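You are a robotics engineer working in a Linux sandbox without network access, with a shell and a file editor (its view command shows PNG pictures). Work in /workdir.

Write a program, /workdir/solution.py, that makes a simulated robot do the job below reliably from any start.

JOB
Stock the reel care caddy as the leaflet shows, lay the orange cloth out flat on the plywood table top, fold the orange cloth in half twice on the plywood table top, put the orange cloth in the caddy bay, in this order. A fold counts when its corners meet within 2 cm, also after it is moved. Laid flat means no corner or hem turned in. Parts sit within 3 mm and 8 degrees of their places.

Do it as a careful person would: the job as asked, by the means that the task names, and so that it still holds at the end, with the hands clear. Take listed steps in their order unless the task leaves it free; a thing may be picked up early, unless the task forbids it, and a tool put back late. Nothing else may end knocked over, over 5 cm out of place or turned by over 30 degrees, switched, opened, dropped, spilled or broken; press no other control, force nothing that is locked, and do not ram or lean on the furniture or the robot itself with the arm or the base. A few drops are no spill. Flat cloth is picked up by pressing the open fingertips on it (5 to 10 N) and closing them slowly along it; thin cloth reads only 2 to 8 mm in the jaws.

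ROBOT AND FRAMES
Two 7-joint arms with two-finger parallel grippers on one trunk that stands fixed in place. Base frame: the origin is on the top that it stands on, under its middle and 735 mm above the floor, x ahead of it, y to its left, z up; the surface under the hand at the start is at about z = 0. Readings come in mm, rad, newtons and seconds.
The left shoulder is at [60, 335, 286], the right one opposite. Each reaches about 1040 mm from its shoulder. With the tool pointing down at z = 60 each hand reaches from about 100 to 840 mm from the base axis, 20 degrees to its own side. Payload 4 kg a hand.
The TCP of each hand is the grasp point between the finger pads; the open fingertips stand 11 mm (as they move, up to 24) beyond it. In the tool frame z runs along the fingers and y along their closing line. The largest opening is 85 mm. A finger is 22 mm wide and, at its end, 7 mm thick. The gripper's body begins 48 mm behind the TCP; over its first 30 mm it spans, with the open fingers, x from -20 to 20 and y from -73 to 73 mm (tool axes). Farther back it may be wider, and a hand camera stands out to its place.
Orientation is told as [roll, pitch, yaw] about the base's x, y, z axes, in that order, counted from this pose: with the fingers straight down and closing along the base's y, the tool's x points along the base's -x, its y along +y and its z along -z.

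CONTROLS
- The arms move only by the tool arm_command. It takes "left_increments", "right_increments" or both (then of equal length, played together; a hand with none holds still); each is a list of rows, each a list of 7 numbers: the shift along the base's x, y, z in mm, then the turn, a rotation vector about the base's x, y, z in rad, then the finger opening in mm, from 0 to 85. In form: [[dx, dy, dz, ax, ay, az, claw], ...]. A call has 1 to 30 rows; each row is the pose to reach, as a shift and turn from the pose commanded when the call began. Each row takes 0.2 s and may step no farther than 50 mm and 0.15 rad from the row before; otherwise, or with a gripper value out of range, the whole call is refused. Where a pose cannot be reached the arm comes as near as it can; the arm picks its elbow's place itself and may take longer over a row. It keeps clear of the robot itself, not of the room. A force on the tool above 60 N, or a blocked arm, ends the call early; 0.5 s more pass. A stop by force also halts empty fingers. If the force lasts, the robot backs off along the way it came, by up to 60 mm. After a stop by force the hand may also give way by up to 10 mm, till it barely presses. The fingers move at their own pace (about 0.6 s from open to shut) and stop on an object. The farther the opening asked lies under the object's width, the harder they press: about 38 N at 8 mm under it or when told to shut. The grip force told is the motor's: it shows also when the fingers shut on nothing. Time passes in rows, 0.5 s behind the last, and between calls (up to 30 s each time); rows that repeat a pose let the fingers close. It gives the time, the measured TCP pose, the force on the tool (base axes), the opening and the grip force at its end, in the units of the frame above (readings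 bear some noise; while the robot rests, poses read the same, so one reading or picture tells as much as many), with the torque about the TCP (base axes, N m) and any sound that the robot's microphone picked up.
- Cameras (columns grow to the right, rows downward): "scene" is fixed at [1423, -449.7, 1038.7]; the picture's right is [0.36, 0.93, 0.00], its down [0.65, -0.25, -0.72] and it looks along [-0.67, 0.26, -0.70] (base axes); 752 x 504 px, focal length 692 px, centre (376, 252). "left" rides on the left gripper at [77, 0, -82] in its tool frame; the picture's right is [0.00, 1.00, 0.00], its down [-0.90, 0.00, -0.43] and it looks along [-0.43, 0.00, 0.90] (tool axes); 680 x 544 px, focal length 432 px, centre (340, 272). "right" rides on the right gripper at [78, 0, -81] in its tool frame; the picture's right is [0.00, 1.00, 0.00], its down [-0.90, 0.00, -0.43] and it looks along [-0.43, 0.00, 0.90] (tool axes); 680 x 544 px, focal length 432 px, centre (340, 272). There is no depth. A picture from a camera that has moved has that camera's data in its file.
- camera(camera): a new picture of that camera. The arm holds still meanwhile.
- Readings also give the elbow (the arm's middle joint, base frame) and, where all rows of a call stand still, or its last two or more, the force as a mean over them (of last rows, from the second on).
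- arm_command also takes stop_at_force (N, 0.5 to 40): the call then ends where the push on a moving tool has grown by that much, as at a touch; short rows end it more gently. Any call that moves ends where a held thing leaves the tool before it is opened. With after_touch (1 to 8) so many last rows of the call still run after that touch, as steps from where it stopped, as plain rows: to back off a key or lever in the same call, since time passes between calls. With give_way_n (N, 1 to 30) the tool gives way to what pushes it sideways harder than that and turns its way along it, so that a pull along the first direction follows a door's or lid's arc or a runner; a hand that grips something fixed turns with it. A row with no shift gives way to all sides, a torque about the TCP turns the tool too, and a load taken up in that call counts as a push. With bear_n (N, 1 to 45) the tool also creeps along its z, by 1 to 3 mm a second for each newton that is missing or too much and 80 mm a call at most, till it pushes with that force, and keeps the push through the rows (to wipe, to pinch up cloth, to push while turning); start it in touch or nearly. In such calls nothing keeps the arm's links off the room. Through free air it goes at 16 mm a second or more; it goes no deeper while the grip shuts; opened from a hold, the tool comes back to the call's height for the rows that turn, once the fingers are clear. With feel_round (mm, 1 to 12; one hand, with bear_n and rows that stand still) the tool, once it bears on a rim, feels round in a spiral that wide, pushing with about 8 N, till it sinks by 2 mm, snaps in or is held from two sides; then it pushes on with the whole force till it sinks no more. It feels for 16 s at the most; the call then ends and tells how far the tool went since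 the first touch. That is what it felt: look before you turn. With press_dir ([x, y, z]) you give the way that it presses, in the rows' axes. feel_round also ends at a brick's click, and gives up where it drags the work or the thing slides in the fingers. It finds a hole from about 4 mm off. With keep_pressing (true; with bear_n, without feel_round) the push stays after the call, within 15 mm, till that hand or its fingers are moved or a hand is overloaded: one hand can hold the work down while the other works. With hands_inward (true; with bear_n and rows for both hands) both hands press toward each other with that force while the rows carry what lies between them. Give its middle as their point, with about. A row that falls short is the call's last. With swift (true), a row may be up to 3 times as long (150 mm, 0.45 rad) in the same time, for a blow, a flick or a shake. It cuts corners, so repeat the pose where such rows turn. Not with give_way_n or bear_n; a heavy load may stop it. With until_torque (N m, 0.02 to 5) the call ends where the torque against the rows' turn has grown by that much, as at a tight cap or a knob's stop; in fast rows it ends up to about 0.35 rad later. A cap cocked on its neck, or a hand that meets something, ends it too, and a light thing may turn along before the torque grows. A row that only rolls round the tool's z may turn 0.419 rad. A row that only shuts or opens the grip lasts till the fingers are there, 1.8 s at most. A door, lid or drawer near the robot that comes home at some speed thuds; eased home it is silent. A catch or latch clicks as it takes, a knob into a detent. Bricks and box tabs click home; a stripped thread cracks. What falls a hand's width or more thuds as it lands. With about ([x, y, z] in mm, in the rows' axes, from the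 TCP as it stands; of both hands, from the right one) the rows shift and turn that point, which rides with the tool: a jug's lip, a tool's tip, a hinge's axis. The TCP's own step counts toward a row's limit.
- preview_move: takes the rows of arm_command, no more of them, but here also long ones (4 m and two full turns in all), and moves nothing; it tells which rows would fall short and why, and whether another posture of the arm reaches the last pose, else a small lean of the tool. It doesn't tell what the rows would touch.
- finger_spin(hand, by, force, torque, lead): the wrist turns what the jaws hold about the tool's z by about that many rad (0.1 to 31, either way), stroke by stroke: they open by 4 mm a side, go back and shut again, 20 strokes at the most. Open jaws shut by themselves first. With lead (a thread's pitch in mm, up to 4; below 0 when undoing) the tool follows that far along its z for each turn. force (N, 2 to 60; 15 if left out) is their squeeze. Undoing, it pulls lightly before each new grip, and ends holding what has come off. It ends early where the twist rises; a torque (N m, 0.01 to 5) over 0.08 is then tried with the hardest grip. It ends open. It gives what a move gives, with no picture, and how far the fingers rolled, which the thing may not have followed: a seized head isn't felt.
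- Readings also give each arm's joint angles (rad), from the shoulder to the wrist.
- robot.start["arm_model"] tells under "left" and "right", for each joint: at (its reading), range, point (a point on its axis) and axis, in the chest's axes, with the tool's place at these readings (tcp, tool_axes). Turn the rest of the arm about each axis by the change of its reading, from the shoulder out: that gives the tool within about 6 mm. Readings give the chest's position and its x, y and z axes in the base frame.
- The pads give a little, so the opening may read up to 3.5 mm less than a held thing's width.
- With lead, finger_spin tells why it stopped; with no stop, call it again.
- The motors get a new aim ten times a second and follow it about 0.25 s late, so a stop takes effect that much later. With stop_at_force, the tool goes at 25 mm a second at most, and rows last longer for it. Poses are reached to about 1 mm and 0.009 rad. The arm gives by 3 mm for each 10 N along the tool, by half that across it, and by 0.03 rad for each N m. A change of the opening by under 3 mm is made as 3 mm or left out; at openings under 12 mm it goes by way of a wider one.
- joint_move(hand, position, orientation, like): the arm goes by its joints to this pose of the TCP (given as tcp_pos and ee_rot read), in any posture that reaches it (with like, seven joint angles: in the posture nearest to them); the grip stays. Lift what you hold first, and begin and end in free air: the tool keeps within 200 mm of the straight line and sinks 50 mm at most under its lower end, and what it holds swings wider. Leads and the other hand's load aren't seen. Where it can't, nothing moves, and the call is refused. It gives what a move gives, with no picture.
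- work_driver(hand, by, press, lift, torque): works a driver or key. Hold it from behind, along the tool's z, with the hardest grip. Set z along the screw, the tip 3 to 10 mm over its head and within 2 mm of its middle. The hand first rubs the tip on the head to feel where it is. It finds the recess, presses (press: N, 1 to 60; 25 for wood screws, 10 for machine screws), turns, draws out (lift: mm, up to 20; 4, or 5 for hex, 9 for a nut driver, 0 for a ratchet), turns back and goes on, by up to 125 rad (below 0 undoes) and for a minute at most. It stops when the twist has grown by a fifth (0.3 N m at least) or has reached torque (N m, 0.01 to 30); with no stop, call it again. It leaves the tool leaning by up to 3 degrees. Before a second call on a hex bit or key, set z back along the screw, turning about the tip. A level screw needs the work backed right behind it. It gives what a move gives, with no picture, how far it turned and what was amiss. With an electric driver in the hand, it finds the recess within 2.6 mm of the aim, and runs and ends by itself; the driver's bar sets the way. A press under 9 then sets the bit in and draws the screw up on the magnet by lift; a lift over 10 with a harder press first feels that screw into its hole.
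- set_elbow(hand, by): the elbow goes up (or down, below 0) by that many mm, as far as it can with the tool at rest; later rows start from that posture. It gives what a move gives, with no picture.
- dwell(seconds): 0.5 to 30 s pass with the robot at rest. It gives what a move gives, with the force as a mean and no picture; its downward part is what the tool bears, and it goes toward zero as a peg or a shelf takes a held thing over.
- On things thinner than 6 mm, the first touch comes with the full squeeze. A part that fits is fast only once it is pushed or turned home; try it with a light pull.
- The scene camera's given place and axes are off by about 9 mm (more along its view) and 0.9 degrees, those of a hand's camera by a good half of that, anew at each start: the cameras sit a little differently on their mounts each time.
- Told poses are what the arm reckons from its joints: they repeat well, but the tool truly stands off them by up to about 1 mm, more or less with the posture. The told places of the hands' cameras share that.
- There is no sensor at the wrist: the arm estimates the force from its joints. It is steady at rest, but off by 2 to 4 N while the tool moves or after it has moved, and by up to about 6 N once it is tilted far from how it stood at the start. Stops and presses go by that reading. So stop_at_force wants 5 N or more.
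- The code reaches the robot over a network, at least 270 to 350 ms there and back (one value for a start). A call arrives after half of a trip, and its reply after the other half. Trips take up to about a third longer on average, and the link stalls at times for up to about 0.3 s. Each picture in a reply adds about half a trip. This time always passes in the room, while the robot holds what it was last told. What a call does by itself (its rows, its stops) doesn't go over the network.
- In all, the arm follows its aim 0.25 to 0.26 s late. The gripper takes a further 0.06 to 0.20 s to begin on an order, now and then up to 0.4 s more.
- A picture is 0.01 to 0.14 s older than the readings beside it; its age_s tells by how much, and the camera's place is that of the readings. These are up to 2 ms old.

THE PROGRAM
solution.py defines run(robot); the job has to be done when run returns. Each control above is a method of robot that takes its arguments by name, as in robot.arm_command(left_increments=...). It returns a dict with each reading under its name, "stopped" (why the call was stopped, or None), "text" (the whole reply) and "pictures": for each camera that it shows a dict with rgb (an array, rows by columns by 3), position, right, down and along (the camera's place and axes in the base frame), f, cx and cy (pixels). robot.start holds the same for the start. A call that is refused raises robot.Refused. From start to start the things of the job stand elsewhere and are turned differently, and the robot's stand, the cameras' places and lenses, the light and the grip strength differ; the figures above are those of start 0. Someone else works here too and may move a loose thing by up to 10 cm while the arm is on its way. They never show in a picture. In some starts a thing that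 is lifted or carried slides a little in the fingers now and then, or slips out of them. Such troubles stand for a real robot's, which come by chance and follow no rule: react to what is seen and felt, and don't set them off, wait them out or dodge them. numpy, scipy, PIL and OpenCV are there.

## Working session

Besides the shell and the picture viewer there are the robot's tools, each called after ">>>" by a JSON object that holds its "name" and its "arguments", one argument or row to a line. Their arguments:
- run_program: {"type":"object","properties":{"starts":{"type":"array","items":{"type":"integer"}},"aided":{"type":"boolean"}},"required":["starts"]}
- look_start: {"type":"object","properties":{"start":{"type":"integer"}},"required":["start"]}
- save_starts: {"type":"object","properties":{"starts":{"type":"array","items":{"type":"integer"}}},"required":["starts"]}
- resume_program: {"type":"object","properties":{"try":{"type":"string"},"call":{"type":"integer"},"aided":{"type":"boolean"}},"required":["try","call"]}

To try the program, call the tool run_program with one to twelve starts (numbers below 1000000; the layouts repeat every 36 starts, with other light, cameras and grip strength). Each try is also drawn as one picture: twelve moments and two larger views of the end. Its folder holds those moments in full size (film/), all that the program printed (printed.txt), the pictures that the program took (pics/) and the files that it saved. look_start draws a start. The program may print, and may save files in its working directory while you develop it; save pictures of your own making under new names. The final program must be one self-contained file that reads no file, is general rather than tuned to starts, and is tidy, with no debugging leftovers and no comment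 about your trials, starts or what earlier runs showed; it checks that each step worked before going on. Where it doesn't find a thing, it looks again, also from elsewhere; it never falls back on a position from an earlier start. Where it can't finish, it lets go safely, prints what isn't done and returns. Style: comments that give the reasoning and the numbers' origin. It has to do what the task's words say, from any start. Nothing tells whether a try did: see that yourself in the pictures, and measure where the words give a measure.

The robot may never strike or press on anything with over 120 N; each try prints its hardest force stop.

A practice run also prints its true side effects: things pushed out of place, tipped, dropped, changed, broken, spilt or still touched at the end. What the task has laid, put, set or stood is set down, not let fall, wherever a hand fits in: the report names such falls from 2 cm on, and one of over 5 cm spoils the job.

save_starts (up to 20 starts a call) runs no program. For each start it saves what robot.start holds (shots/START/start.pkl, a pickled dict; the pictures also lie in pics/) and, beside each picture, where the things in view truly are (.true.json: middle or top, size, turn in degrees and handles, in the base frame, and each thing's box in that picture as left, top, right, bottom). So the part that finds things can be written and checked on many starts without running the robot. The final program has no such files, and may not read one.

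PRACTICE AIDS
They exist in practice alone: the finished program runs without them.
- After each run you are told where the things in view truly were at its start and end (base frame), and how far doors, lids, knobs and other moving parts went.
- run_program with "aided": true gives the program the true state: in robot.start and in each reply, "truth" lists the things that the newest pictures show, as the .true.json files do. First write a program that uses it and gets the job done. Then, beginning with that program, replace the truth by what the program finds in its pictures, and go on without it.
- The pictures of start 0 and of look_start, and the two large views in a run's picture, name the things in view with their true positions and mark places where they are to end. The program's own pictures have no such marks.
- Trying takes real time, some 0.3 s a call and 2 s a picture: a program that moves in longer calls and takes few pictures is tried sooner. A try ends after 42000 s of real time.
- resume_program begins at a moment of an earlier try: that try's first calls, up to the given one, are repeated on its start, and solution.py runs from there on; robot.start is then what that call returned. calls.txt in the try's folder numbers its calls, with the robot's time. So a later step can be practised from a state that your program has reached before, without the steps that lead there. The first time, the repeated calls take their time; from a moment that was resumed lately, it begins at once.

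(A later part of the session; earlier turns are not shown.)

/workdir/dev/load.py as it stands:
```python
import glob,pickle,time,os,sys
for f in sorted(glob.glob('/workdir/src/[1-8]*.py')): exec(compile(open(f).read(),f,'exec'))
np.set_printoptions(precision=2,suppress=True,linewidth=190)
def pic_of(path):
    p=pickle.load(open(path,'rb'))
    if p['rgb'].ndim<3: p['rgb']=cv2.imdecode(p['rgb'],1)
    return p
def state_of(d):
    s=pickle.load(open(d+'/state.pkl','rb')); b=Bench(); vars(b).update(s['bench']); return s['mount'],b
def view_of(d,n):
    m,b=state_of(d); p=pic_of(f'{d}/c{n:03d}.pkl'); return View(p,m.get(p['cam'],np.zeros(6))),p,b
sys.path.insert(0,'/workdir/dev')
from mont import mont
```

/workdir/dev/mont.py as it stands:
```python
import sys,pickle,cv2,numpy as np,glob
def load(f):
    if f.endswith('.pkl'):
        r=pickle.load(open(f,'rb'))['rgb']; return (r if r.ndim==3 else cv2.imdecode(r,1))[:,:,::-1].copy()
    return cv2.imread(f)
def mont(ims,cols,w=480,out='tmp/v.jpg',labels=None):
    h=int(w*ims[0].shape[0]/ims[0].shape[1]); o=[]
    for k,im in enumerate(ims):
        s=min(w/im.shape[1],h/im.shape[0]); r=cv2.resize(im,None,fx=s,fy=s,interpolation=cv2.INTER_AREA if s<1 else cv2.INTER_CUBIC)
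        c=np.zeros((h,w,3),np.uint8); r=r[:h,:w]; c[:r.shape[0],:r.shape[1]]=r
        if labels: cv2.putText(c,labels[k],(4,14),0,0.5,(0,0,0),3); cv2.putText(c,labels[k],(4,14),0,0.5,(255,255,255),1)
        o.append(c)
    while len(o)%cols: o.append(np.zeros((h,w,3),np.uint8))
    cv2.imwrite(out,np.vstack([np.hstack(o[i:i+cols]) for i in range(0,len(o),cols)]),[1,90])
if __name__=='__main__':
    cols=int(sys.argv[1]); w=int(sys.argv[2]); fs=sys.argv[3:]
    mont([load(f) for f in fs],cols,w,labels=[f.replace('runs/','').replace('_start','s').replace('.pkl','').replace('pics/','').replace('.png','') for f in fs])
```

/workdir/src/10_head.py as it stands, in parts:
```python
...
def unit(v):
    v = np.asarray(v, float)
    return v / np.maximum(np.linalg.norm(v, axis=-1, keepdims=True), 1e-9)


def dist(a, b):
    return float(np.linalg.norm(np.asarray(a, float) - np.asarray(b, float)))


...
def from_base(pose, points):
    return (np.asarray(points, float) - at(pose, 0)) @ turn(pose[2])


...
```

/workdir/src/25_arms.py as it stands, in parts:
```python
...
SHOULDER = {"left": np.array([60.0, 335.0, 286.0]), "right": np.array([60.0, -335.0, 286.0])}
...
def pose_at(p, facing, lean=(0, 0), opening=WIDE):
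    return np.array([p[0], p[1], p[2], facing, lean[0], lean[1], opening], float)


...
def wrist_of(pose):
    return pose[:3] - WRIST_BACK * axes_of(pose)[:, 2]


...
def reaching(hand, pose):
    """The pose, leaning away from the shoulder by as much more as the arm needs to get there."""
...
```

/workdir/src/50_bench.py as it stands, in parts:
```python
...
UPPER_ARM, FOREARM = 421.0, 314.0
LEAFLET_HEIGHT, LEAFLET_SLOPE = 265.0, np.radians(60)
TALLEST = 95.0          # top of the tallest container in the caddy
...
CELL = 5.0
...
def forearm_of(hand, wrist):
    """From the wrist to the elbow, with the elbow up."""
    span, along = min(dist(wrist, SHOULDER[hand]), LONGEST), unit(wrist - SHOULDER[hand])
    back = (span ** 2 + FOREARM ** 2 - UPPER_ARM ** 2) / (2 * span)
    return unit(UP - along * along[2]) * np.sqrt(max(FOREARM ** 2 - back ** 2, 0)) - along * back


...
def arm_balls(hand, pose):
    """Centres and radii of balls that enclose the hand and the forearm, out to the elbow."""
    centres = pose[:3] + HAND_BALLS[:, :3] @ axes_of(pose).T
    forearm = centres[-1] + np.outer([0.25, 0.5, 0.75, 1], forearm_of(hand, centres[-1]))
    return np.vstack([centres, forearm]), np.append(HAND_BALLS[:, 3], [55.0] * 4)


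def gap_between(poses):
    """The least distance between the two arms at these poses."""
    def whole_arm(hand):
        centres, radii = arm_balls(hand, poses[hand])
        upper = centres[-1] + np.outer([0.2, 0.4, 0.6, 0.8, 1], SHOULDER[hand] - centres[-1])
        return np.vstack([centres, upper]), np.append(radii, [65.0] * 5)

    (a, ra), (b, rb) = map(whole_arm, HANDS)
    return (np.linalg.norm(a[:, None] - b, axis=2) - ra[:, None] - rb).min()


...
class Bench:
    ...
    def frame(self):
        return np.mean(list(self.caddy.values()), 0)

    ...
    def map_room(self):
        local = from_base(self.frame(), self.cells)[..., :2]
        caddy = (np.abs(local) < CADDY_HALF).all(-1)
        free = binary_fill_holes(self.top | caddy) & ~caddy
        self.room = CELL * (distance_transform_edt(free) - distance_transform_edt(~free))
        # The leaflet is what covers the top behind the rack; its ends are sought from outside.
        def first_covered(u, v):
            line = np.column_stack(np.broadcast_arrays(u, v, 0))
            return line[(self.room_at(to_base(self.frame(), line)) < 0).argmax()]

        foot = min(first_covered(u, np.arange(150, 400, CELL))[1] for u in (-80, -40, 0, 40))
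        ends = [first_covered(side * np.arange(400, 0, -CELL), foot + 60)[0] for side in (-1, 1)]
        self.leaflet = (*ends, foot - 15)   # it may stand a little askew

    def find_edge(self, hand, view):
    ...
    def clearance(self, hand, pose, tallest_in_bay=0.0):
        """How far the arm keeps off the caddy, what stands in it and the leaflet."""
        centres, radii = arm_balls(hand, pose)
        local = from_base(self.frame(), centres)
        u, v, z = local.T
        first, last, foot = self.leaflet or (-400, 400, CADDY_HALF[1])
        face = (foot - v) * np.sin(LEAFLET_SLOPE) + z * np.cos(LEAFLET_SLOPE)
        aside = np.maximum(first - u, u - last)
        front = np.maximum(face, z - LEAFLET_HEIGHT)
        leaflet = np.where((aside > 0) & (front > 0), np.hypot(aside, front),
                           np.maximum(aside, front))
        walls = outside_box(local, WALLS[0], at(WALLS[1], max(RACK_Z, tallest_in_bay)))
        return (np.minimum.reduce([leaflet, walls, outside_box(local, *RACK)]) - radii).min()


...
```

```bash
cd /workdir; grep -h 'NOTE clamped' runs/05[01]_start*/log.txt runs/04[89]_start*/log.txt | awk '{print $3}' | sort -n | uniq -c | tr '\n' ';'; echo; grep -h 'NOTE pinch True' runs/051_start*/log.txt | sed 's/\] \[\[.*//' | tr -d '[,' | awk '{print $4; print $5}' | sort -n | uniq -c | tr '\n' ';'; echo; grep -h 'NOTE edge' runs/051_start*/log.txt | cut -c1-60 | head -40; cat dev/spreads.py; python3 dev/spreads.py '051_start*' 0.0 | cut -c1-200 | head -100
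```

```text
      4 2.3;      4 2.4;      2 2.5;      1 2.7;      1 3.6;      2 3.9;      3 4.0;      1 4.1;      3 4.4;
      1 ;      1 1.6;      1 1.8;      3 1.9;     11 2.0;      7 2.1;      3 2.2;     19 2.3;     34 2.4;     11 2.5;      7 2.7;     33 2.8;     30 2.9;     13 3.1;      8 3.2;      3 3.3;      4 3.6;      1 3.7;      1 3.8;      2 4.0;      1 4.1;      1 4.3;      3 4.4;      1 4.5;      2 4.8;      3 4.9;      1 6.1;      1 6.4;      1 6.7;      1 6.8;      1 7.6;      1 8.0;      1 9.9;      1 10.3;
NOTE edge (array([23.24,  4.09]), 'right', array([ 695.03, -
NOTE edge (array([13.8, 13.7]), 'right', array([ 613.01, -42
NOTE edge (array([21.25, 20.64]), 'right', array([ 615.  , -
NOTE edge (array([16.23,  9.99]), 'right', array([ 683.89, -
NOTE edge (array([18.61, 12.03]), 'right', array([ 627.2 , -
NOTE edge (array([12.  , 13.67]), 'right', array([ 690.56, -
NOTE edge (array([16.12, 11.48]), 'right', array([ 635.66, -
NOTE edge (array([20.68, 19.27]), 'right', array([ 615.68, -
NOTE edge (array([19.35,  6.21]), 'right', array([ 320.72, -
NOTE edge (array([18.9 , 11.56]), 'right', array([ 323.35, -
NOTE edge (array([22.42, 18.87]), 'right', array([ 323.96, -
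NOTE edge (array([16.78, 10.73]), 'right', array([ 320.62, -
NOTE edge (array([15.55, 13.45]), 'right', array([ 313.92, -
NOTE edge (array([18.99, 17.74]), 'right', array([ 685.56, -
NOTE edge (array([12.41, 13.56]), 'right', array([ 604.33, -
NOTE edge (array([ 6.48, 19.92]), 'right', array([ 689.43, -
NOTE edge (array([17.67, 12.77]), 'right', array([ 617.48, -
NOTE edge (array([ 8.65, 17.38]), 'right', array([ 677.14, -
NOTE edge (array([17.56,  8.46]), 'right', array([ 621.32, -
NOTE edge (array([14.2 , 14.35]), 'right', array([ 689.48, -
NOTE edge (array([15.84, 12.64]), 'right', array([ 630.72, -
NOTE edge (array([16.6 , 10.25]), 'right', array([ 249.08, -
NOTE edge (array([28.33,  0.65]), 'right', array([ 111.87, -
NOTE edge (array([14.19, 13.16]), 'right', array([ 692.27, -
NOTE edge (array([17.15, 14.12]), 'right', array([ 608.71, -
"""spreads.py glob: one line for each spread, with the depth of the true corners inside the outline before and after"""
exec(open('/workdir/dev/load.py').read())
import json,re
def outline_of(d,e):
    f=f"tmp/ol_{d[5:]}_{e['n']}.pkl"
    v,p,b=view_of(d,e['n']); b.map_room() if not hasattr(b,'room') or b.room is None else 0
    return see_cloth(b,p['cam'],v,np.mean(e['quad'],0).tolist()+[0])
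for d in sorted(glob.glob('runs/'+sys.argv[1]),key=lambda d:int(d.split('start')[-1])):
    last=None; pend=None
    for l in open(d+'/log.txt'):
        if l.startswith('EV '):
            e=json.loads(l[3:])
            if e['kind']=='look':
                if pend:
                    e0,pts,lane,over,w,st=pend; o0,o1=np.array(e0['own']),np.array(e['own']); a,b=outline_of(d,e0),outline_of(d,e)
                    ks=[int(np.argmin(np.linalg.norm(o0[:,:2]-p[:2],axis=1))) for p in pts]; rest=[k for k in range(4) if k not in ks]
                    if e0['open']>float(sys.argv[2]) and a and b: print('%2s #%d %.2f>%.2f'%(d[14:],e0['n'],e0['open'],e['open']),'k',ks,'d',[int(dist(o0[k,:2],p[:2])) for k,p in zip(ks,pts)],'ang',[int(p[2]) for p in pts],'w',w,'span',st,'in0',a.inside(o0[ks]).astype(int),a.inside(o0[rest]).astype(int),'in1',b.inside(o1[ks]).astype(int),b.inside(o1[rest]).astype(int),'hem %d'%dist(*o1[ks]),'lane',lane,over)
                    pend=None
                last=e
        elif l.startswith('NOTE spread'):
            pts=[np.array([float(a),float(b),float(c)]) for a,b,c in re.findall(r'\(array\(\[ *(-?[\d.]+), *(-?[\d.]+)\]\), (-?\d+)\)',l)]
            m=[float(x) for x in re.findall(r'-?\d[\d.]*(?:e[-+]\d+)?',l.split('Lane')[1].replace('float64',''))]
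            pend=[last,pts,(int(m[0]),int(m[1]),int(np.degrees(np.arctan2(m[5],m[4])))),l.split('over')[-1].strip(),None,None]
        elif l.startswith('NOTE pinch') and pend: pend[4]=l[l.find('['):l.find(']')+1]
        elif l.startswith('NOTE stretch') and pend: pend[5]=l.split()[-1]
 0 #196 0.29>0.53 k [3, 0] d [38, 42] ang [-6, 4] w [2.4, 4.9] span 171 in0 [ -2 -11] [0 0] in1 [-2 -8] [-1 -2] hem 201 lane (770, -270, 74) 0.0
 0 #211 0.53>0.84 k [2, 3] d [36, 36] ang [-15, 9] w [2.8, 2.4] span 228 in0 [-2 -2] [-8 -1] in1 [-3 16] [ 0 -2] hem 281 lane (770, -270, 74) 0.0
 0 #226 0.84>0.96 k [1, 2] d [36, 36] ang [0, 4] w [2.4, 2.8] span 215 in0 [-2 -3] [ 0 16] in1 [-1 -3] [-2 -2] hem 297 lane (770, -270, 74) 0.0
 0 #319 0.26>0.26 k [3, 1] d [183, 144] ang [-4, -1] w [47.9, 47.6] span None in0 [ 2 -1] [-1  0] in1 [ 2 -3] [-5  1] hem 20 lane (830, 10, -105) 0.0
 0 #330 0.26>0.36 k [3, 3] d [179, 136] ang [0, 0] w [2.8, 4.9] span 56 in0 [2 2] [-5 -3  1] in1 [-2 -2] [-3 -4 -3] hem 0 lane (830, 10, -105) 0.0
 0 #346 0.36>0.36 k [3, 0] d [125, 38] ang [36, -22] w [3.8, 2.8] span 303 in0 [-2 -3] [-4 -3] in1 [ 1 -3] [ -3 -86] hem 227 lane (830, -50, 90) 0.0
 0 #361 0.36>0.53 k [1, 0] d [32, 50] ang [4, 42] w [3.1, 3.1] span 112 in0 [-3 -3] [-86   1] in1 [ 1 -2] [-1 -1] hem 114 lane (770, -270, 74) 0.0
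 2 #141 0.25>0.48 k [3, 0] d [25, 41] ang [-48, -1] w [2.3, 6.1] span 172 in0 [-1 -4] [19 -1] in1 [ 1 -4] [15 -2] hem 169 lane (650, -30, 0) 0.0
 2 #161 0.48>0.67 k [2, 1] d [38, 29] ang [18, -10] w [2.7, 3.6] span 196 in0 [-2 15] [-4  1] in1 [ 5 12] [ 2 -2] hem 175 lane (830, 10, -105) 0.0
 2 #176 0.67>0.84 k [2, 3] d [15, 31] ang [-21, 10] w [2.7, 2.3] span 209 in0 [ 5 -2] [ 2 12] in1 [-3 -1] [0 8] hem 299 lane (650, -30, 0) 0.0
 2 #191 0.84>0.97 k [3, 0] d [37, 46] ang [-1, -67] w [8.0, 2.3] span 237 in0 [-1  0] [ 8 -3] in1 [-4 -2] [ 1 -3] hem 299 lane (770, -250, 74) 0.0
 3 #170 0.24>0.27 k [3, 0] d [30, 38] ang [1, 48] w [2.5, 3.2] span 192 in0 [ -2 -13] [ 31 -18] in1 [-3 -2] [20 -2] hem 88 lane (750, -270, 74) 0.0
 3 #194 0.27>0.27 k [3, 0] d [41, 48] ang [-25, 21] w [48.2, 47.5] span None in0 [-3 -2] [20 -2] in1 [-3 -2] [25 -2] hem 79 lane (750, -270, 74) 0.0
 3 #204 0.27>0.51 k [3, 0] d [48, 53] ang [-71, -15] w [3.6, 7.6] span 113 in0 [-3 -2] [25 -2] in1 [25 -1] [ 1 -2] hem 106 lane (650, -50, 0) 0.0
 3 #225 0.51>0.96 k [2, 1] d [35, 30] ang [6, 30] w [2.9, 2.2] span 217 in0 [-2  1] [-1 25] in1 [-2 -2] [0 7] hem 291 lane (830, 10, -105) 0.0
 3 #253 0.97>0.80 k [2, 3] d [36, 17] ang [-5, 19] w [2.9, 2.9] span 214 in0 [-2  7] [ 0 -2] in1 [16 41] [-1 -2] hem 227 lane (950, -50, -180) 1.0
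 3 #272 0.80>0.93 k [1, 0] d [35, 39] ang [-3, 4] w [2.9, 2.2] span 206 in0 [-2 -1] [16 41] in1 [-3 32] [-2  6] hem 235 lane (750, -270, 74) 0.0
 3 #288 0.93>0.97 k [2, 1] d [33, 39] ang [2, -2] w [2.5, 2.9] span 215 in0 [-2 -3] [32  6] in1 [-2  0] [-3  3] hem 305 lane (750, -270, 74) 0.0
 9 #135 0.28>0.43 k [3, 1] d [34, 12] ang [-16, 28] w [2.4, 3.3] span 141 in0 [0 7] [-8 -2] in1 [ 8 -2] [-11  -2] hem 208 lane (650, -50, 0) 0.0
 9 #151 0.43>0.40 k [2, 0] d [45, 45] ang [49, 19] w [2.4, 9.9] span 296 in0 [ -2 -11] [-2  8] in1 [-5  0] [61  9] hem 379 lane (790, -230, 90) 0.0
 9 #170 0.40>0.43 k [3, 0] d [31, 95] ang [-3, -14] w [3.3, 2.9] span 111 in0 [9 0] [61 -5] in1 [10 48] [38 -2] hem 139 lane (650, -50, 0) 0.0
 9 #188 0.43>0.87 k [3, 2] d [16, 31] ang [34, -13] w [2.4, 2.9] span 218 in0 [10 -2] [48 38] in1 [ 9 -2] [-1  5] hem 263 lane (790, 30, -90) 0.0
 9 #203 0.87>0.82 k [3, 0] d [14, 36] ang [9, -2] w [2.4, 4.4] span 167 in0 [ 9 -1] [ 5 -2] in1 [11  1] [ 5 -1] hem 257 lane (650, -50, 0) 0.0
 9 #218 0.82>0.91 k [2, 1] d [38, 32] ang [5, -3] w [2.9, 2.4] span 201 in0 [-1  5] [ 1 11] in1 [22 -1] [0 7] hem 256 lane (790, 30, -90) 0.0
 9 #233 0.91>0.93 k [1, 0] d [37, 35] ang [-24, -1] w [2.9, 2.4] span 191 in0 [-1  0] [22  7] in1 [47  0] [0 6] hem 229 lane (650, -50, 0) 1.0
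 9 #248 0.93>0.88 k [2, 3] d [33, 28] ang [0, -11] w [2.4, 3.3] span 200 in0 [0 6] [ 0 47] in1 [14  4] [ 2 -3] hem 227 lane (790, 30, -90) 0.0
 9 #263 0.88>0.92 k [2, 1] d [21, 37] ang [-2, 14] w [2.4, 2.4] span 225 in0 [14 -3] [2 4] in1 [25 -3] [-3  4] hem 269 lane (650, -50, 0) 0.0
 9 #278 0.92>0.95 k [1, 0] d [33, 49] ang [10, -49] w [2.4, 2.0] span 209 in0 [-3 -3] [25  4] in1 [-3 11] [-2  4] hem 284 lane (770, -250, 74) 0.0
 9 #303 0.97>0.78 k [2, 1] d [32, 34] ang [1, 1] w [2.9, 2.9] span 219 in0 [-1 -2] [4 5] in1 [  6 -18] [1 2] hem 277 lane (950, -90, -180) 1.0
 9 #317 0.78>0.98 k [3, 0] d [26, 32] ang [-7, 10] w [2.9, 2.9] span 219 in0 [2 1] [-18   6] in1 [-1  0] [3 2] hem 311 lane (650, -50, 0) 0.0
10 #145 0.24>0.73 k [3, 0] d [43, 37] ang [-37, 4] w [2.0, 4.8] span 158 in0 [-1 -5] [19 -1] in1 [  0 -15] [ 0 -3] hem 255 lane (650, -50, 0) 0.0
10 #166 0.73>0.95 k [2, 1] d [37, 31] ang [6, -1] w [2.7, 2.7] span 220 in0 [-3  0] [-15   0] in1 [ 7 -3] [-2 -2] hem 256 lane (790, 30, -90) 0.0
10 #182 0.95>0.96 k [1, 0] d [40, 35] ang [-23, -4] w [2.0, 4.1] span 224 in0 [-3 -2] [ 7 -2] in1 [-2 -3] [-2 -2] hem 286 lane (790, 30, -90) 0.0
13 #141 0.23>0.29 k [3, 0] d [36, 43] ang [-36, 19] w [2.8, 4.4] span 151 in0 [-4 -7] [0 2] in1 [-2  5] [-2 11] hem 189 lane (650, -50, 0) 0.0
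13 #159 0.29>0.55 k [3, 2] d [40, 66] ang [-14, 4] w [3.2, 3.2] span 121 in0 [-2 11] [ 5 -2] in1 [25  4] [ 0 -3] hem 182 lane (790, 30, -90) 0.0
13 #180 0.55>0.45 k [1, 0] d [64, 32] ang [44, -13] w [2.1, 2.3] span 165 in0 [-3  0] [ 4 25] in1 [57 -1] [-2 60] hem 271 lane (770, -230, 90) 0.0
13 #197 0.45>0.71 k [3, 0] d [69, 42] ang [-1, 39] w [2.3, 3.2] span 271 in0 [60 -1] [57 -2] in1 [-2 -4] [73 -4] hem 261 lane (790, 30, -90) 0.0
13 #214 0.71>0.93 k [2, 3] d [36, 37] ang [4, -23] w [2.8, 3.2] span 206 in0 [-4 -2] [-4 73] in1 [3 0] [-4  4] hem 266 lane (770, -250, 74) 0.0
13 #230 0.93>0.87 k [1, 2] d [22, 31] ang [6, -4] w [2.8, 3.2] span 186 in0 [4 3] [-4  0] in1 [28  2] [-4 -1] hem 215 lane (650, -50, 0) 0.0
13 #245 0.87>0.80 k [1, 2] d [12, 32] ang [11, -4] w [2.8, 3.2] span 151 in0 [28  2] [-4 -1] in1 [55  2] [ 6 -1] hem 175 lane (650, -50, 0) 0.0
13 #260 0.80>0.90 k [2, 3] d [20, 44] ang [-4, -47] w [2.3, 2.8] span 200 in0 [ 2 -1] [ 6 55] in1 [19 36] [-4 -4] hem 162 lane (770, -250, 74) 0.0
13 #277 0.90>0.70 k [1, 2] d [41, 30] ang [-5, -7] w [2.8, 3.7] span 226 in0 [-4 19] [-4 36] in1 [28 23] [-3  1] hem 256 lane (950, -90, -180) 1.0
13 #290 0.70>0.97 k [0, 3] d [36, 28] ang [-3, 6] w [2.3, 2.8] span 202 in0 [-3  1] [28 23] in1 [-4  1] [-2 -1] hem 310 lane (650, -50, 0) 0.0
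15 #144 0.30>0.45 k [1, 2] d [44, 24] ang [63, -11] w [6.8, 2.0] span 232 in0 [16  3] [-16  -3] in1 [16  2] [-6 -2] hem 287 lane (430, -490, 45) 0.0
15 #160 0.45>0.91 k [3, 2] d [37, 36] ang [-14, -33] w [2.9, 2.3] span 214 in0 [-2  2] [-6 16] in1 [-2 -2] [0 0] hem 304 lane (630, -290, -135) 0.0
15 #176 0.91>0.97 k [3, 0] d [38, 31] ang [1, 0] w [2.3, 2.3] span 209 in0 [-2  0] [ 0 -2] in1 [-3 -3] [ 0 -2] hem 300 lane (350, -510, 29) 0.0
15 #296 0.28>0.45 k [3, 0] d [26, 41] ang [-12, -10] w [3.2, 2.3] span 178 in0 [-1 -4] [18 -3] in1 [25 -3] [ 4 28] hem 277 lane (630, -290, -135) 0.0
15 #312 0.45>0.95 k [1, 0] d [16, 33] ang [6, 27] w [2.3, 2.9] span 230 in0 [ 4 -3] [28 25] in1 [0 0] [ 0 -2] hem 282 lane (430, -490, 45) 0.0
15 #336 0.99>0.83 k [2, 3] d [35, 35] ang [-3, -2] w [2.9, 2.9] span 217 in0 [ 0 -2] [-1  5] in1 [ 5 22] [-1  3] hem 275 lane (410, -490, 45) 1.0
15 #350 0.83>0.97 k [1, 0] d [34, 31] ang [11, -2] w [2.0, 2.9] span 200 in0 [ 3 -1] [ 5 22] in1 [ 5 -1] [-3 -3] hem 298 lane (630, -290, -135) 0.0
17 #149 0.30>0.52 k [3, 0] d [33, 46] ang [-3, -12] w [2.8, 6.4] span 129 in0 [ -2 -10] [23  0] in1 [-1  1] [36 -3] hem 251 lane (650, -30, 0) 0.0
17 #166 0.52>0.95 k [3, 2] d [33, 34] ang [19, -14] w [2.8, 2.4] span 218 in0 [-1 -3] [ 1 36] in1 [-1 -2] [-2 -1] hem 294 lane (790, 30, -90) 0.0
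22 #149 0.26>0.83 k [3, 0] d [33, 32] ang [4, 58] w [3.1, 3.1] span 193 in0 [ -3 -19] [16  0] in1 [-4  1] [-1 -4] hem 265 lane (650, -30, 0) 0.0
22 #165 0.83>0.50 k [3, 2] d [38, 50] ang [1, -42] w [2.8, 2.4] span 243 in0 [-4 -4] [ 1 -1] in1 [-3 74] [77 58] hem 234 lane (790, 30, -90) 0.0
22 #183 0.50>0.73 k [3, 1] d [41, 48] ang [-3, -15] w [2.4, 4.5] span 244 in0 [-3 58] [77 74] in1 [3 9] [58 -2] hem 313 lane (650, -30, 0) 0.0
22 #198 0.73>0.73 k [2, 1] d [38, 87] ang [4, 13] w [3.1, 2.8] span 123 in0 [-2  9] [58  3] in1 [-2  9] [2 9] hem 222 lane (790, 30, -90) 0.0
22 #215 0.73>0.74 k [3, 0] d [29, 34] ang [19, -30] w [48.3, 47.9] span None in0 [9 2] [ 9 -2] in1 [6 1] [10 -2] hem 221 lane (770, -250, 74) 0.0
22 #226 0.74>0.97 k [3, 0] d [30, 36] ang [34, -29] w [2.8, 2.4] span 205 in0 [6 1] [10 -2] in1 [2 1] [-2 -1] hem 280 lane (770, -250, 74) 0.0
22 #248 0.99>0.84 k [2, 1] d [36, 46] ang [4, -41] w [2.1, 2.1] span 212 in0 [ 0 -1] [0 7] in1 [-3 30] [1 4] hem 249 lane (650, -30, 0) 1.0
22 #261 0.84>0.97 k [3, 2] d [37, 32] ang [76, 2] w [2.1, 2.8] span 224 in0 [ 4 -3] [ 1 30] in1 [5 0] [-4 -2] hem 289 lane (650, -30, 0) 0.0
22 #278 0.97>0.84 k [0, 1] d [34, 34] ang [4, -1] w [2.4, 2.8] span 217 in0 [-4 -2] [0 4] in1 [17 30] [-3  6] hem 258 lane (650, -30, 0) 1.0
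22 #291 0.84>0.86 k [3, 2] d [17, 35] ang [17, -5] w [2.4, 2.8] span 218 in0 [ 6 -3] [17 30] in1 [ 7 -3] [-2  0] hem 284 lane (830, 10, -105) 0.0
22 #306 0.86>0.44 k [0, 1] d [43, 43] ang [20, -20] w [2.1, 2.8] span 222 in0 [-2  0] [-3  7] in1 [-1 46] [71 44] hem 191 lane (770, -250, 74) 0.0
22 #322 0.44>0.46 k [2, 0] d [71, 31] ang [25, 7] w [48.3, 48.3] span None in0 [71 -1] [46 44] in1 [68  0] [54 41] hem 276 lane (650, -30, 0) 0.0
22 #332 0.46>0.65 k [2, 0] d [72, 34] ang [16, 2] w [1.8, 2.4] span None in0 [68  0] [54 41] in1 [8 0] [ 4 61] hem 369 lane (650, -30, 0) 0.0
22 #346 0.65>0.83 k [1, 0] d [36, 32] ang [20, -29] w [2.4, 3.1] span 201 in0 [4 0] [ 8 61] in1 [-1 -5] [-4 12] hem 263 lane (770, -210, 90) 0.0
22 #362 0.83>0.94 k [2, 1] d [38, 36] ang [2, 16] w [4.9, 3.1] span 218 in0 [-4 -1] [-5 12] in1 [ 5 -3] [1 8] hem 273 lane (790, 30, -90) 0.0
24 #147 0.23>0.43 k [3, 0] d [56, 39] ang [-23, 39] w [2.8, 6.7] span 153 in0 [-2 -4] [30 -1] in1 [5 1] [33 -2] hem 263 lane (610, -50, 0) 0.0
24 #164 0.43>0.54 k [2, 0] d [38, 30] ang [28, -17] w [2.8, 3.1] span 307 in0 [-2  1] [33  5] in1 [-1  2] [56 -2] hem 352 lane (810, 50, -105) 0.0
24 #181 0.54>0.85 k [2, 3] d [31, 37] ang [-9, -12] w [2.8, 2.8] span 218 in0 [-1 -2] [ 2 56] in1 [ 3 -1] [2 9] hem 244 lane (610, -50, 0) 0.0
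24 #198 0.85>0.87 k [3, 0] d [36, 37] ang [35, -25] w [2.5, 2.5] span 197 in0 [-1  2] [9 3] in1 [-1  7] [ 9 -3] hem 214 lane (710, -270, 74) 0.0
24 #214 0.87>0.85 k [2, 3] d [37, 41] ang [-5, 29] w [2.8, 2.8] span 194 in0 [-3 -1] [7 9] in1 [-2  6] [7 8] hem 256 lane (610, -50, 0) 0.0
24 #229 0.85>0.60 k [2, 3] d [35, 28] ang [2, -4] w [2.8, 2.5] span 169 in0 [-2  6] [7 8] in1 [ 0 25] [ 5 11] hem 202 lane (910, -50, -180) 1.0
24 #242 0.60>0.84 k [1, 0] d [9, 43] ang [-22, 8] w [2.5, 2.8] span 200 in0 [11  5] [ 0 25] in1 [7 6] [-1  4] hem 195 lane (610, -50, 0) 0.0
24 #257 0.84>0.84 k [0, 3] d [44, 29] ang [1, -35] w [3.1, 2.5] span 233 in0 [6 4] [ 7 -1] in1 [-4 10] [ 7 -1] hem 297 lane (710, -270, 74) 0.0
24 #273 0.84>0.84 k [2, 3] d [37, 36] ang [4, -20] w [47.6, 47.9] span None in0 [-1 10] [-4  7] in1 [-2  2] [-2  7] hem 307 lane (750, 30, -90) 0.0
24 #283 0.84>0.80 k [2, 3] d [37, 31] ang [3, -10] w [2.8, 2.8] span 219 in0 [-2  2] [-2  7] in1 [ 4 11] [-2  7] hem 279 lane (610, -50, 0) 1.0
24 #296 0.80>0.90 k [1, 0] d [22, 35] ang [14, -8] w [2.8, 2.8] span 215 in0 [ 7 -2] [ 4 11] in1 [ 1 -2] [-2 -1] hem 276 lane (790, 10, -105) 0.0
24 #311 0.90>0.96 k [2, 3] d [36, 37] ang [-1, 1] w [2.5, 2.8] span 201 in0 [-2 -1] [-2  1] in1 [-2 -1] [-2  2] hem 301 lane (710, -270, 74) 0.0
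28 #151 0.22>0.26 k [3, 1] d [45, 15] ang [-65, 5] w [10.3, 4.8] span 158 in0 [-1  1] [-10   0] in1 [25 -1] [-1  2] hem 152 lane (650, -50, 0) 0.0
28 #173 0.26>0.39 k [2, 3] d [47, 59] ang [-31, 10] w [3.1, 3.6] span 169 in0 [ 2 25] [-1 -1] in1 [-1 18] [39 -3] hem 158 lane (650, -50, 0) 0.0
28 #190 0.39>0.86 k [2, 1] d [20, 36] ang [7, -5] w [3.1, 2.9] span 170 in0 [-1 -3] [39 18] in1 [-8 -3] [-3  6] hem 243 lane (790, 30, -90) 0.0
28 #207 0.86>0.93 k [1, 0] d [39, 36] ang [-13, -3] w [2.9, 2.9] span 209 in0 [-3 -3] [-8  6] in1 [ 8 -4] [ 0 10] hem 290 lane (790, 30, -90) 0.0
28 #222 0.93>0.94 k [2, 3] d [34, 26] ang [-7, -67] w [2.4, 2.9] span 227 in0 [ 0 10] [-4  8] in1 [11  8] [-4 -3] hem 235 lane (770, -270, 74) 0.0
28 #239 0.94>0.74 k [1, 2] d [36, 29] ang [-7, -31] w [2.9, 1.6] span 215 in0 [-3 11] [-4  8] in1 [ 1 52] [-2  2] hem 229 lane (950, -110, -180) 1.0
28 #252 0.74>0.93 k [0, 3] d [37, 31] ang [-2, -9] w [2.9, 2.9] span 205 in0 [-2  2] [ 1 52] in1 [-2  8] [-3  1] hem 301 lane (650, -50, 0) 0.0
28 #268 0.93>0.91 k [1, 2] d [35, 33] ang [8, -3] w [2.9, 2.4] span 220 in0 [-3  1] [-2  8] in1 [-1 -3] [-2  2] hem 282 lane (790, 30, -90) 0.0
28 #284 0.91>0.86 k [1, 0] d [24, 37] ang [-8, 4] w [4.0, 1.9] span 203 in0 [-1 -2] [-3  2] in1 [2 0] [15 -2] hem 290 lane (650, -50, 0) 0.0
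28 #299 0.86>0.79 k [1, 0] d [36, 34] ang [17, -1] w [2.4, 3.1] span 182 in0 [2 0] [15 -2] in1 [38  5] [-3  2] hem 234 lane (950, -110, -180) 1.0
28 #312 0.79>0.95 k [2, 3] d [36, 30] ang [-2, 3] w [2.9, 2.9] span 218 in0 [-3  2] [ 5 38] in1 [-2  1] [-3 -4] hem 309 lane (650, -50, 0) 0.0
28 #346 0.48>0.46 k [2, 3] d [103, 138] ang [9, -1] w [4.3, 4.0] span 218 in0 [-1  6] [-2 -5] in1 [-4 15] [-2 21] hem 300 lane (650, -50, 0) 0.0
28 #362 0.46>0.94 k [1, 3] d [13, 14] ang [3, -12] w [1.9, 2.9] span 233 in0 [21 15] [-2 -4] in1 [13  6] [-5 -1] hem 372 lane (790, 30, -90) 0.0
31 #142 0.26>0.45 k [3, 1] d [37, 41] ang [-2, -57] w [2.7, 4.4] span 131 in0 [ 0 23] [-5 -3] in1 [-1 -3] [-23  -1] hem 282 lane (450, -530, 45) 0.0
31 #166 0.45>0.42 k [2, 0] d [42, 89] ang [-17, -40] w [2.4, 3.1] span 217 in0 [ -1 -23] [-3 -1] in1 [0 0] [-2  9] hem 359 lane (650, -330, -135) 0.0
31 #184 0.42>0.38 k [2, 1] d [52, 40] ang [-17, 5] w [2.4, 2.0] span 398 in0 [ 0 -2] [0 9] in1 [1 1] [-2 11] hem 299 lane (450, -530, 45) 0.0
31 #203 0.38>0.41 k [1, 1] d [40, 97] ang [-36, 6] w [2.4, 2.4] span None in0 [1 1] [-2  1 11] in1 [27 27] [-1 -1 17] hem 0 lane (650, -330, -135) 0.0
31 #220 0.41>0.65 k [0, 1] d [30, 36] ang [9, -39] w [2.7, 2.4] span 308 in0 [-1 27] [-1 17] in1 [ 5 88] [-2 -2] hem 231 lane (450, -530, 45) 0.0
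31 #241 0.65>0.98 k [3, 2] d [45, 35] ang [-47, -13] w [2.0, 2.7] span 226 in0 [-2 -2] [ 5 88] in1 [-1 -4] [-1  4] hem 309 lane (650, -330, -135) 0.0
```

```bash
cd /workdir; grep -h -A0 'NOTE slip' runs/051_start*/log.txt | tr '\n' ' '; for s in 3 9 13 15 22 24 28; do echo -n "$s: "; python3 dev/evs.py 051_start$s -v | grep -A12 '^slip' | grep -E '^slip|^#[0-9]+ 0' | cut -c1-10 | tr '\n' ' '; echo; done; cat > dev/g4.py <<'E'
exec(open('/workdir/dev/load.py').read())
def leaf(b,c):
    u,v,z=from_base(b.frame(),c).T; first,last,foot=b.leaflet
    face=(foot-v)*np.sin(LEAFLET_SLOPE)+z*np.cos(LEAFLET_SLOPE); aside=np.maximum(first-u,u-last); front=np.maximum(face,z-LEAFLET_HEIGHT)
    return np.where((aside>0)&(front>0),np.hypot(aside,front),np.maximum(aside,front))
def cl(b,pose,s):
    hand='left'; w=wrist_of(pose); e=w+forearm_of(hand,w)-SHOULDER[hand]; ax=unit(w-SHOULDER[hand])
    return min(leaf(b,SHOULDER[hand]+np.outer([.3,.4,.5,.6,.7,.85,1],cv2.Rodrigues(ax*k)[0]@e)).min() for k in(-s,0,s))-50
for s,pts in ((9,[(923,-151,78)]),(13,[(842,-215,32)]),(22,[(874,-186,26),(715,-209,26),(896,75,26)]),(0,[(567,-267,74),(969,24,89)]),(17,[(740,-56,62)]),(10,[(776,36,27)]),(28,[(680,-249,26),(899,34,27)]),(24,[(868,-81,29)]),(15,[(574,-426,27)])):
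    m,b=state_of('runs/051_start%d'%s); print(s,b.frame(),np.round(b.leaflet),[(p,[int(cl(b,reaching('left',pose_at(p,0)),k)) for k in(0,.6,.9,1.2,1.57)]) for p in pts])
m,b=state_of('runs/051_start9')
for y in range(200,-301,-100): print(y,[ '%d/%d/%d'%tuple(cl(b,reaching('left',pose_at((x,y,25),0)),k) for k in(0,.9,1.4)) for x in range(500,1001,100)])
E
python3 dev/g4.py; for s in 0 9 13 17 22; do echo $s; grep -i -E 'leaflet' runs/051_start$s/printed.txt runs/051_start$s/calls.txt | head -2; done; grep -E 'blocked' runs/051_start0/log.txt | cut -c1-330 | tail -8
```

```text
NOTE slip 1 -- NOTE slip 0 -- NOTE slip 0 -- NOTE slip 0 -- NOTE slip 1 -- NOTE slip 1 -- NOTE slip 1 -- NOTE slip 0 -- NOTE slip 0 -- NOTE slip 0 -- NOTE slip 1 3: slip 0 #272 0.80  #288 0.93  
9: slip 0 #248 0.93  #263 0.88  slip 1 #317 0.78  #332 0.98  
13: slip 1 #290 0.70  #306 0.97  
15: slip 0 #350 0.83  #365 0.97  #371 0.97  
22: slip 0 #261 0.84  #276 0.97  #278 0.97  slip 0 #291 0.84  #306 0.86  
24: slip 1 #242 0.60  #257 0.84  slip 1 #296 0.80  #311 0.90  
28: slip 1 #252 0.74  #268 0.93  slip 0 #312 0.79  #327 0.95  
9 [443.47  -1.51   0.  ] [-400.  215.  160.] [((923, -151, 78), [0, -14, -22, -29, -35])]
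13 [445.02  -2.82  -0.01] [-400.  220.  160.] [((842, -215, 32), [10, -2, -9, -16, -23])]
22 [443.26  -3.45  -0.01] [-400.  205.  180.] [((874, -186, 26), [21, 7, 0, -6, -13]), ((715, -209, 26), [40, 27, 20, 13, 7]), ((896, 75, 26), [2, -5, -11, -18, -28])]
0 [450.7   33.75   0.12] [-230.  200.  135.] [((567, -267, 74), [40, 24, 16, 8, 3]), ((969, 24, 89), [-2, -8, -14, -21, -34])]
17 [445.42  -0.17  -0.  ] [-400.  190.  175.] [((740, -56, 62), [27, 12, 5, -1, -7])]
10 [444.36  -2.69  -0.  ] [-195.  225.  135.] [((776, 36, 27), [30, 20, 11, 0, -16])]
28 [444.65  -5.58  -0.02] [-400.  220.  135.] [((680, -249, 26), [7, -2, -8, -15, -24]), ((899, 34, 27), [-2, -7, -13, -20, -32])]
24 [394.24  -4.75  -0.01] [-400.  210.  165.] [((868, -81, 29), [4, -8, -14, -22, -31])]
15 [ 313.15 -104.42   -0.79] [-400.  170.  135.] [((574, -426, 27), [128, 112, 104, 97, 74])]
200 ['63/32/-4', '50/23/-7', '28/10/-11', '6/-3/-16', '2/-8/-21', '-12/-23/-52']
100 ['59/29/-6', '44/19/-9', '19/4/-13', '6/-4/-17', '0/-10/-23', '-19/-30/-69']
0 ['50/24/-7', '33/13/-11', '6/-3/-15', '4/-5/-18', '-4/-14/-27', '-24/-43/-58']
-100 ['38/15/-10', '26/1/-10', '17/-3/-15', '9/-9/-22', '-1/-22/-35', '-11/-33/-45']
-200 ['41/19/8', '31/13/4', '24/3/-6', '14/-6/-17', '-1/-23/-34', '2/-19/-30']
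-300 ['43/28/20', '37/18/9', '27/9/0', '14/-5/-16', '13/-7/-18', '18/-3/-14']
0
9
13
17
22
  #321 838s/4371r   | l [ 565.1 -267.8   83.3] F[ 2 -2 -1] w40.2 g0 q3,5,6,7 [-1.2  0.8  0.7  0.6] ez365 | r [ 652.8 -282.6   59.9] F[1 2 0] w39.5 g0 q3,5,6,7 [-0.5 -0.   1.   1.7] ez498 STOP: stopped in row 3 (left hand): the arm was blocked (upper arm on something outside); the commanded pose is now 
  #322 841s/4382r   | l [ 567.3 -267.4   74.1] F[ 0 -1 -2] w40.2 g0 q3,5,6,7 [-1.2  0.8  0.7  0.7] ez362 | r [ 653.2 -282.3   39.3] F[1 2 1] w39.5 g0 q3,5,6,7 [-0.5 -0.   1.   1.7] ez485 STOP: stopped in row 7 (left hand): the arm was blocked (upper arm on something outside); the commanded pose is now 
  #323 844s/4415r  {'bear_n': 8, 'press_dir': [0, 0, -1]} | l [ 581.1 -264.1   74.2] F[ 0  0 -1] w16.1 g0 q3,5,6,7 [-1.2  0.8  0.7  0.7] ez361 | r [ 647.9 -283.    30. ] F[-2  1  2] w14.0 g0 q3,5,6,7 [-0.5 -0.   0.9  1.7] ez483 STOP: stopped in row 10 (left hand): the arm was blocked (upper arm on something outside); the command
  #356 960s/5337r   | l [968.9  24.8  95. ] F[-2  0 -2] w3.8 g10 q3,5,6,7 [-0.6  0.   0.2  1. ] ez354 | r [682.2  11.2  77.8] F[2 2 3] w2.8 g8 q3,5,6,7 [-0.3  0.1  1.1  0.8] ez469 STOP: stopped in row 25 (left hand): the arm was blocked (upper arm on something outside); the commanded pose is now
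  #358 965s/5387r  {'bear_n': 5, 'press_dir': [0, 0, -1]} | l [978.7  35.7 106. ] F[ 0 -2 -3] w32.5 g0 q3,5,6,7 [-0.6  0.   0.2  1. ] ez350 | r [674.1  14.2  62.6] F[0 1 1] w32.5 g0 q3,5,6,7 [-0.3  0.1  1.1  0.8] ez471 STOP: stopped in row 11 (left hand): the arm was blocked (upper arm on something outside); the commanded pose i
```

```bash
cd /workdir; python3 - <<'E'
exec(open('/workdir/dev/load.py').read())
import json
for s in (0,9,13,17,22,24,15,31):
    fs=sorted(glob.glob('runs/051_start%d/c*.pkl'%s)); L=[(f[-7:-4],t) for f in fs for t in pic_of(f)['truth'] if 'leaflet' in t['name']]
    print(s,L[0][1]); last=None
    for n,t in L:
        k=t.get('middle') or t.get('centre') or t.get('top')
        if last is None or dist(k,last)>3: print('   ',n,k,t.get('turn_deg',t.get('turn')),end=''); last=k
    print()
p=pickle.load(open(glob.glob('shots/*/start.pkl')[0],'rb')); print(json.dumps(p['arm_model']['left'])[:1400])
E
```

```text
0 {'name': 'caddy leaflet', 'centre': [418.0, 261.0, 133.0], 'size': [420.0, 193.0, 265.0], 'yaw': 0.0, 'tilt': 0, 'foot_top_z': [0.0, 265.0]}
    008 [418.0, 261.0, 133.0] None    099 [416.0, 272.0, 133.0] None
9 {'name': 'caddy leaflet', 'centre': [451.0, 268.0, 133.0], 'size': [420.0, 193.0, 265.0], 'yaw': -1.0, 'tilt': 0, 'foot_top_z': [0.0, 265.0]}
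    008 [451.0, 268.0, 133.0] None    170 [492.0, 292.0, 133.0] None
13 {'name': 'caddy leaflet', 'centre': [459.0, 265.0, 133.0], 'size': [420.0, 193.0, 265.0], 'yaw': -4.0, 'tilt': 0, 'foot_top_z': [0.0, 265.0]}
    008 [459.0, 265.0, 133.0] None    197 [462.0, 281.0, 133.0] None
17 {'name': 'caddy leaflet', 'centre': [429.0, 280.0, 133.0], 'size': [420.0, 193.0, 265.0], 'yaw': 2.0, 'tilt': 0, 'foot_top_z': [0.0, 265.0]}
    008 [429.0, 280.0, 133.0] None    194 [429.0, 275.0, 133.0] None    199 [428.0, 264.0, 133.0] None
22 {'name': 'caddy leaflet', 'centre': [442.0, 285.0, 133.0], 'size': [420.0, 193.0, 265.0], 'yaw': 0.0, 'tilt': 0, 'foot_top_z': [0.0, 265.0]}
    008 [442.0, 285.0, 133.0] None    226 [457.0, 293.0, 133.0] None    362 [457.0, 314.0, 133.0] None
24 {'name': 'caddy leaflet', 'centre': [401.0, 266.0, 133.0], 'size': [420.0, 193.0, 265.0], 'yaw': 0.0, 'tilt': 0, 'foot_top_z': [0.0, 265.0]}
    008 [401.0, 266.0, 133.0] None
15 {'name': 'caddy leaflet', 'centre': [472.0, 108.0, 133.0], 'size': [420.0, 193.0, 265.0], 'yaw': -42.0, 'tilt': 0, 'foot_top_z': [0.0, 265.0]}
    005 [472.0, 108.0, 133.0] None
31 {'name': 'caddy leaflet', 'centre': [469.0, -18.0, 133.0], 'size': [420.0, 193.0, 265.0], 'yaw': -40.0, 'tilt': 0, 'foot_top_z': [0.0, 265.0]}
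    005 [469.0, -18.0, 133.0] None    320 [495.0, 31.0, 133.0] None
{"at": [-0.62989, 0.49463, -1.47184, 1.59785, 0.49166, 1.50029, 2.27381], "range": [[-3.05433, 3.05433], [-2.19911, 2.19911], [-3.05433, 3.05433], [0.03491, 2.53073], [-3.05433, 3.05433], [-2.04204, 2.04204], [-3.05433, 3.05433]], "point": [[60.0, 330.0, -128.3], [56.8, 334.3, 0.0], [133.8, 398.3, 185.2], [210.4, 453.4, 373.4], [340.8, 291.1, 361.6], [409.1, 210.5, 354.1], [408.8, 210.2, 186.7]], "axis": [[0.0, 0.0, -1.0], [-0.5891, 0.8081, 0.0], [0.3837, 0.2797, 0.8801], [0.6495, 0.5958, -0.4724], [0.6459, -0.7602, -0.0707], [0.762, 0.6476, -0.0017], [-0.0015, -0.0009, -1.0]], "slides": [false, false, false, false, false, false, false], "tcp": [408.5, 210.1, 44.6], "tool_axes": [[-1.0, -0.0014, 0.0015], [-0.0014, 1.0, -0.0009], [-0.0015, -0.0009, -1.0]]}
```

```bash
cd /workdir; python3 - <<'E'
exec(open('/workdir/dev/load.py').read())
a=pic_of('runs/051_start17/c190.pkl')['rgb']; b=pic_of('runs/051_start13/c315.pkl')['rgb']
cv2.imwrite('tmp/v.jpg',np.hstack([a,b])[...,::-1])
E
```

```text
(no output)
```

View /workdir/tmp/v.jpg

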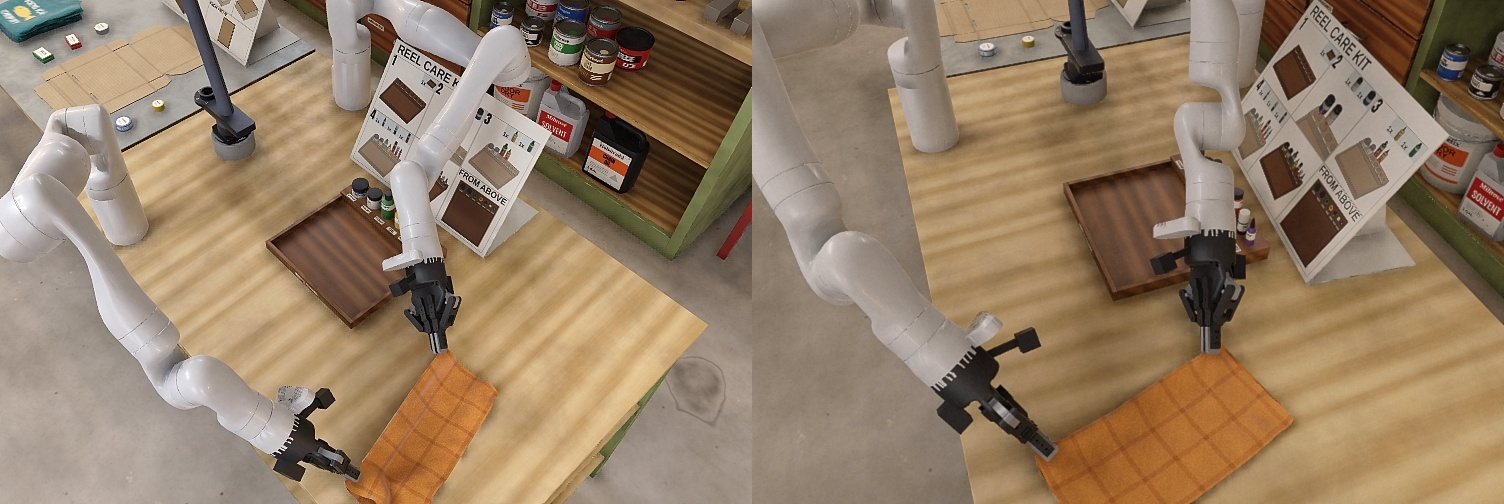

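```bash
cd /workdir; git init -q . 2>/dev/null; cp -r src /workdir/tmp/src_051b; grep -E 'blocked|STOP: .*60 N' runs/051_start31/log.txt | cut -c1-20,150-330 | head -12; python3 - <<'E'
import re
def sub(path, a, b, n=1):
    s=open(path).read(); assert s.count(a)>=1,(path,a); assert n==0 or s.count(a)==n,(a,s.count(a)); open(path,'w').write(s.replace(a,b))
B='/workdir/src/50_bench.py'
sub(B,'''LEAFLET_HEIGHT, LEAFLET_SLOPE = 265.0, np.radians(60)''','''LEAFLET_WIDTH, LEAFLET_HEIGHT, LEAFLET_SLOPE = 420.0, 265.0, np.radians(60)''')
sub(B,'''        ends = [first_covered(side * np.arange(400, 0, -CELL), foot + 60)[0] for side in (-1, 1)]
        self.leaflet = (*ends, foot - 15)   # it may stand a little askew
''','''        first, last = (first_covered(side * np.arange(400, 0, -CELL), foot + 60)[0] for side in (-1, 1))
        # Where the top beside it wasn't seen, its width tells the end. It may stand a little askew.
        first = max(first, min(last, LEAFLET_WIDTH / 2) - LEAFLET_WIDTH - 15)
        self.leaflet = first, last, foot - 15
''')
sub(B,'''def gap_between(poses):''','''def swung_arm(hand, pose):
    """Centres of balls along the arm, with the elbow swung 50 degrees to either side: so far it
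    may stray within one move, mostly where the wrist is nearly straight."""
    shoulder, wrist = SHOULDER[hand], wrist_of(pose)
    upper, shares = wrist + forearm_of(hand, wrist) - shoulder, np.array([[0.0], [0.2], [0.4], [0.6]])
    elbows = [shoulder + cv2.Rodrigues(unit(wrist - shoulder) * swing)[0] @ upper for swing in (-0.9, 0.9)]
    return np.vstack([elbow + shares * (end - elbow) for elbow in elbows for end in (shoulder, wrist)])


def gap_between(poses):''')
sub(B,'''        centres, radii = arm_balls(hand, pose)
        local = from_base(self.frame(), centres)
        u, v, z = local.T''','''        (centres, radii), swung = arm_balls(hand, pose), swung_arm(hand, pose)
        local = from_base(self.frame(), np.vstack([centres, swung]))
        radii = np.append(radii, [50.0] * len(swung))
        u, v, z = local.T''')
E
cat > dev/g4.py <<'E'
exec(open('/workdir/dev/load.py').read())
for s,pts in ((9,[(923,-151,78)]),(13,[(842,-215,32)]),(22,[(874,-186,26),(715,-209,26),(896,75,26)]),(0,[(567,-267,74),(969,24,89)]),(17,[(740,-56,62)]),(10,[(776,36,27)]),(28,[(680,-249,26),(899,34,27)]),(24,[(868,-81,29)]),(15,[(574,-426,27)]),(31,[(610,-394,29),(624,-290,30),(573,-394,30)])):
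    m,b=state_of('runs/051_start%d'%s); b.map_room(); print(s,b.frame(),np.round(b.leaflet),[(p,int(b.clearance('left',reaching('left',pose_at(p,0))))) for p in pts])
for s,xs,ys in((9,range(500,1001,50),range(200,-301,-100)),(31,range(300,801,50),range(-200,-601,-100))):
    m,b=state_of('runs/051_start%d'%s); b.map_room(); print(list(xs))
    for y in ys: print(y,[int(b.clearance('left',reaching('left',pose_at((x,y,25),-1)))) for x in xs])
E
python3 dev/g4.py; rm -rf .git
```

```text
  #210 548s/3392r   40 q3,5,6,7 [ 0.4  0.7 -0.2 -0.8] ez657 STOP: stopped in row 5 (left hand): the arm was blocked (hand on the other arm); the commanded pose is now the measu
  #211 555s/3471r   40 q3,5,6,7 [ 1.6  2.  -0.5 -2.1] ez667 STOP: stopped in row 9 (right hand): the arm was blocked (hand on the other arm); the commanded pose is now the meas TXT: left hand out of re
9 [443.47  -1.51   0.  ] [-225.  215.  160.] [((923, -151, 78), -9)]
13 [445.02  -2.82  -0.01] [-225.  220.  160.] [((842, -215, 32), 7)]
22 [443.26  -3.45  -0.01] [-230.  205.  180.] [((874, -186, 26), 14), ((715, -209, 26), 41), ((896, 75, 26), -5)]
0 [450.7   33.75   0.12] [-230.  200.  135.] [((567, -267, 74), 34), ((969, 24, 89), -9)]
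17 [445.42  -0.17  -0.  ] [-245.  190.  175.] [((740, -56, 62), 21)]
10 [444.36  -2.69  -0.  ] [-200.  225.  135.] [((776, 36, 27), 9)]
28 [444.65  -5.58  -0.02] [-225.  215.  135.] [((680, -249, 26), 15), ((899, 34, 27), -7)]
24 [394.24  -4.75  -0.01] [-225.  210.  165.] [((868, -81, 29), -5)]
15 [ 313.15 -104.42   -0.79] [-265.  170.  135.] [((574, -426, 27), 111)]
31 [ 278.16 -204.22   -0.8 ] [-240.   95.  150.] [((610, -394, 29), 34), ((624, -290, 30), 28), ((573, -394, 30), 49)]
[500, 550, 600, 650, 700, 750, 800, 850, 900, 950, 1000]
200 [-44, -44, -44, -27, -6, 7, 4, 2, -1, -9, -40]
100 [-28, -20, -20, 20, 15, 4, 3, 0, -4, -14, -30]
0 [-11, -11, 2, 16, 4, 5, 1, -2, -10, -22, -43]
-100 [-11, -11, 2, 20, 14, 8, 2, -3, -12, -27, -25]
-200 [35, 34, 41, 34, 26, 19, 11, 3, -11, -8, -5]
-300 [66, 58, 49, 41, 35, 25, 14, 6, 9, 12, 15]
[300, 350, 400, 450, 500, 550, 600, 650, 700, 750, 800]
-200 [-11, -28, -28, -28, -10, 31, 30, 21, 10, -8, -35]
-300 [-11, -11, 0, 9, 25, 45, 30, 22, -1, -33, -74]
-400 [0, 28, 49, 66, 72, 55, 36, 15, -15, -45, -61]
-500 [43, 50, 69, 86, 73, 35, -38, -11, -5, -19, -34]
-600 [62, 45, 17, 19, 21, 22, 16, 19, 25, 11, -4]
```

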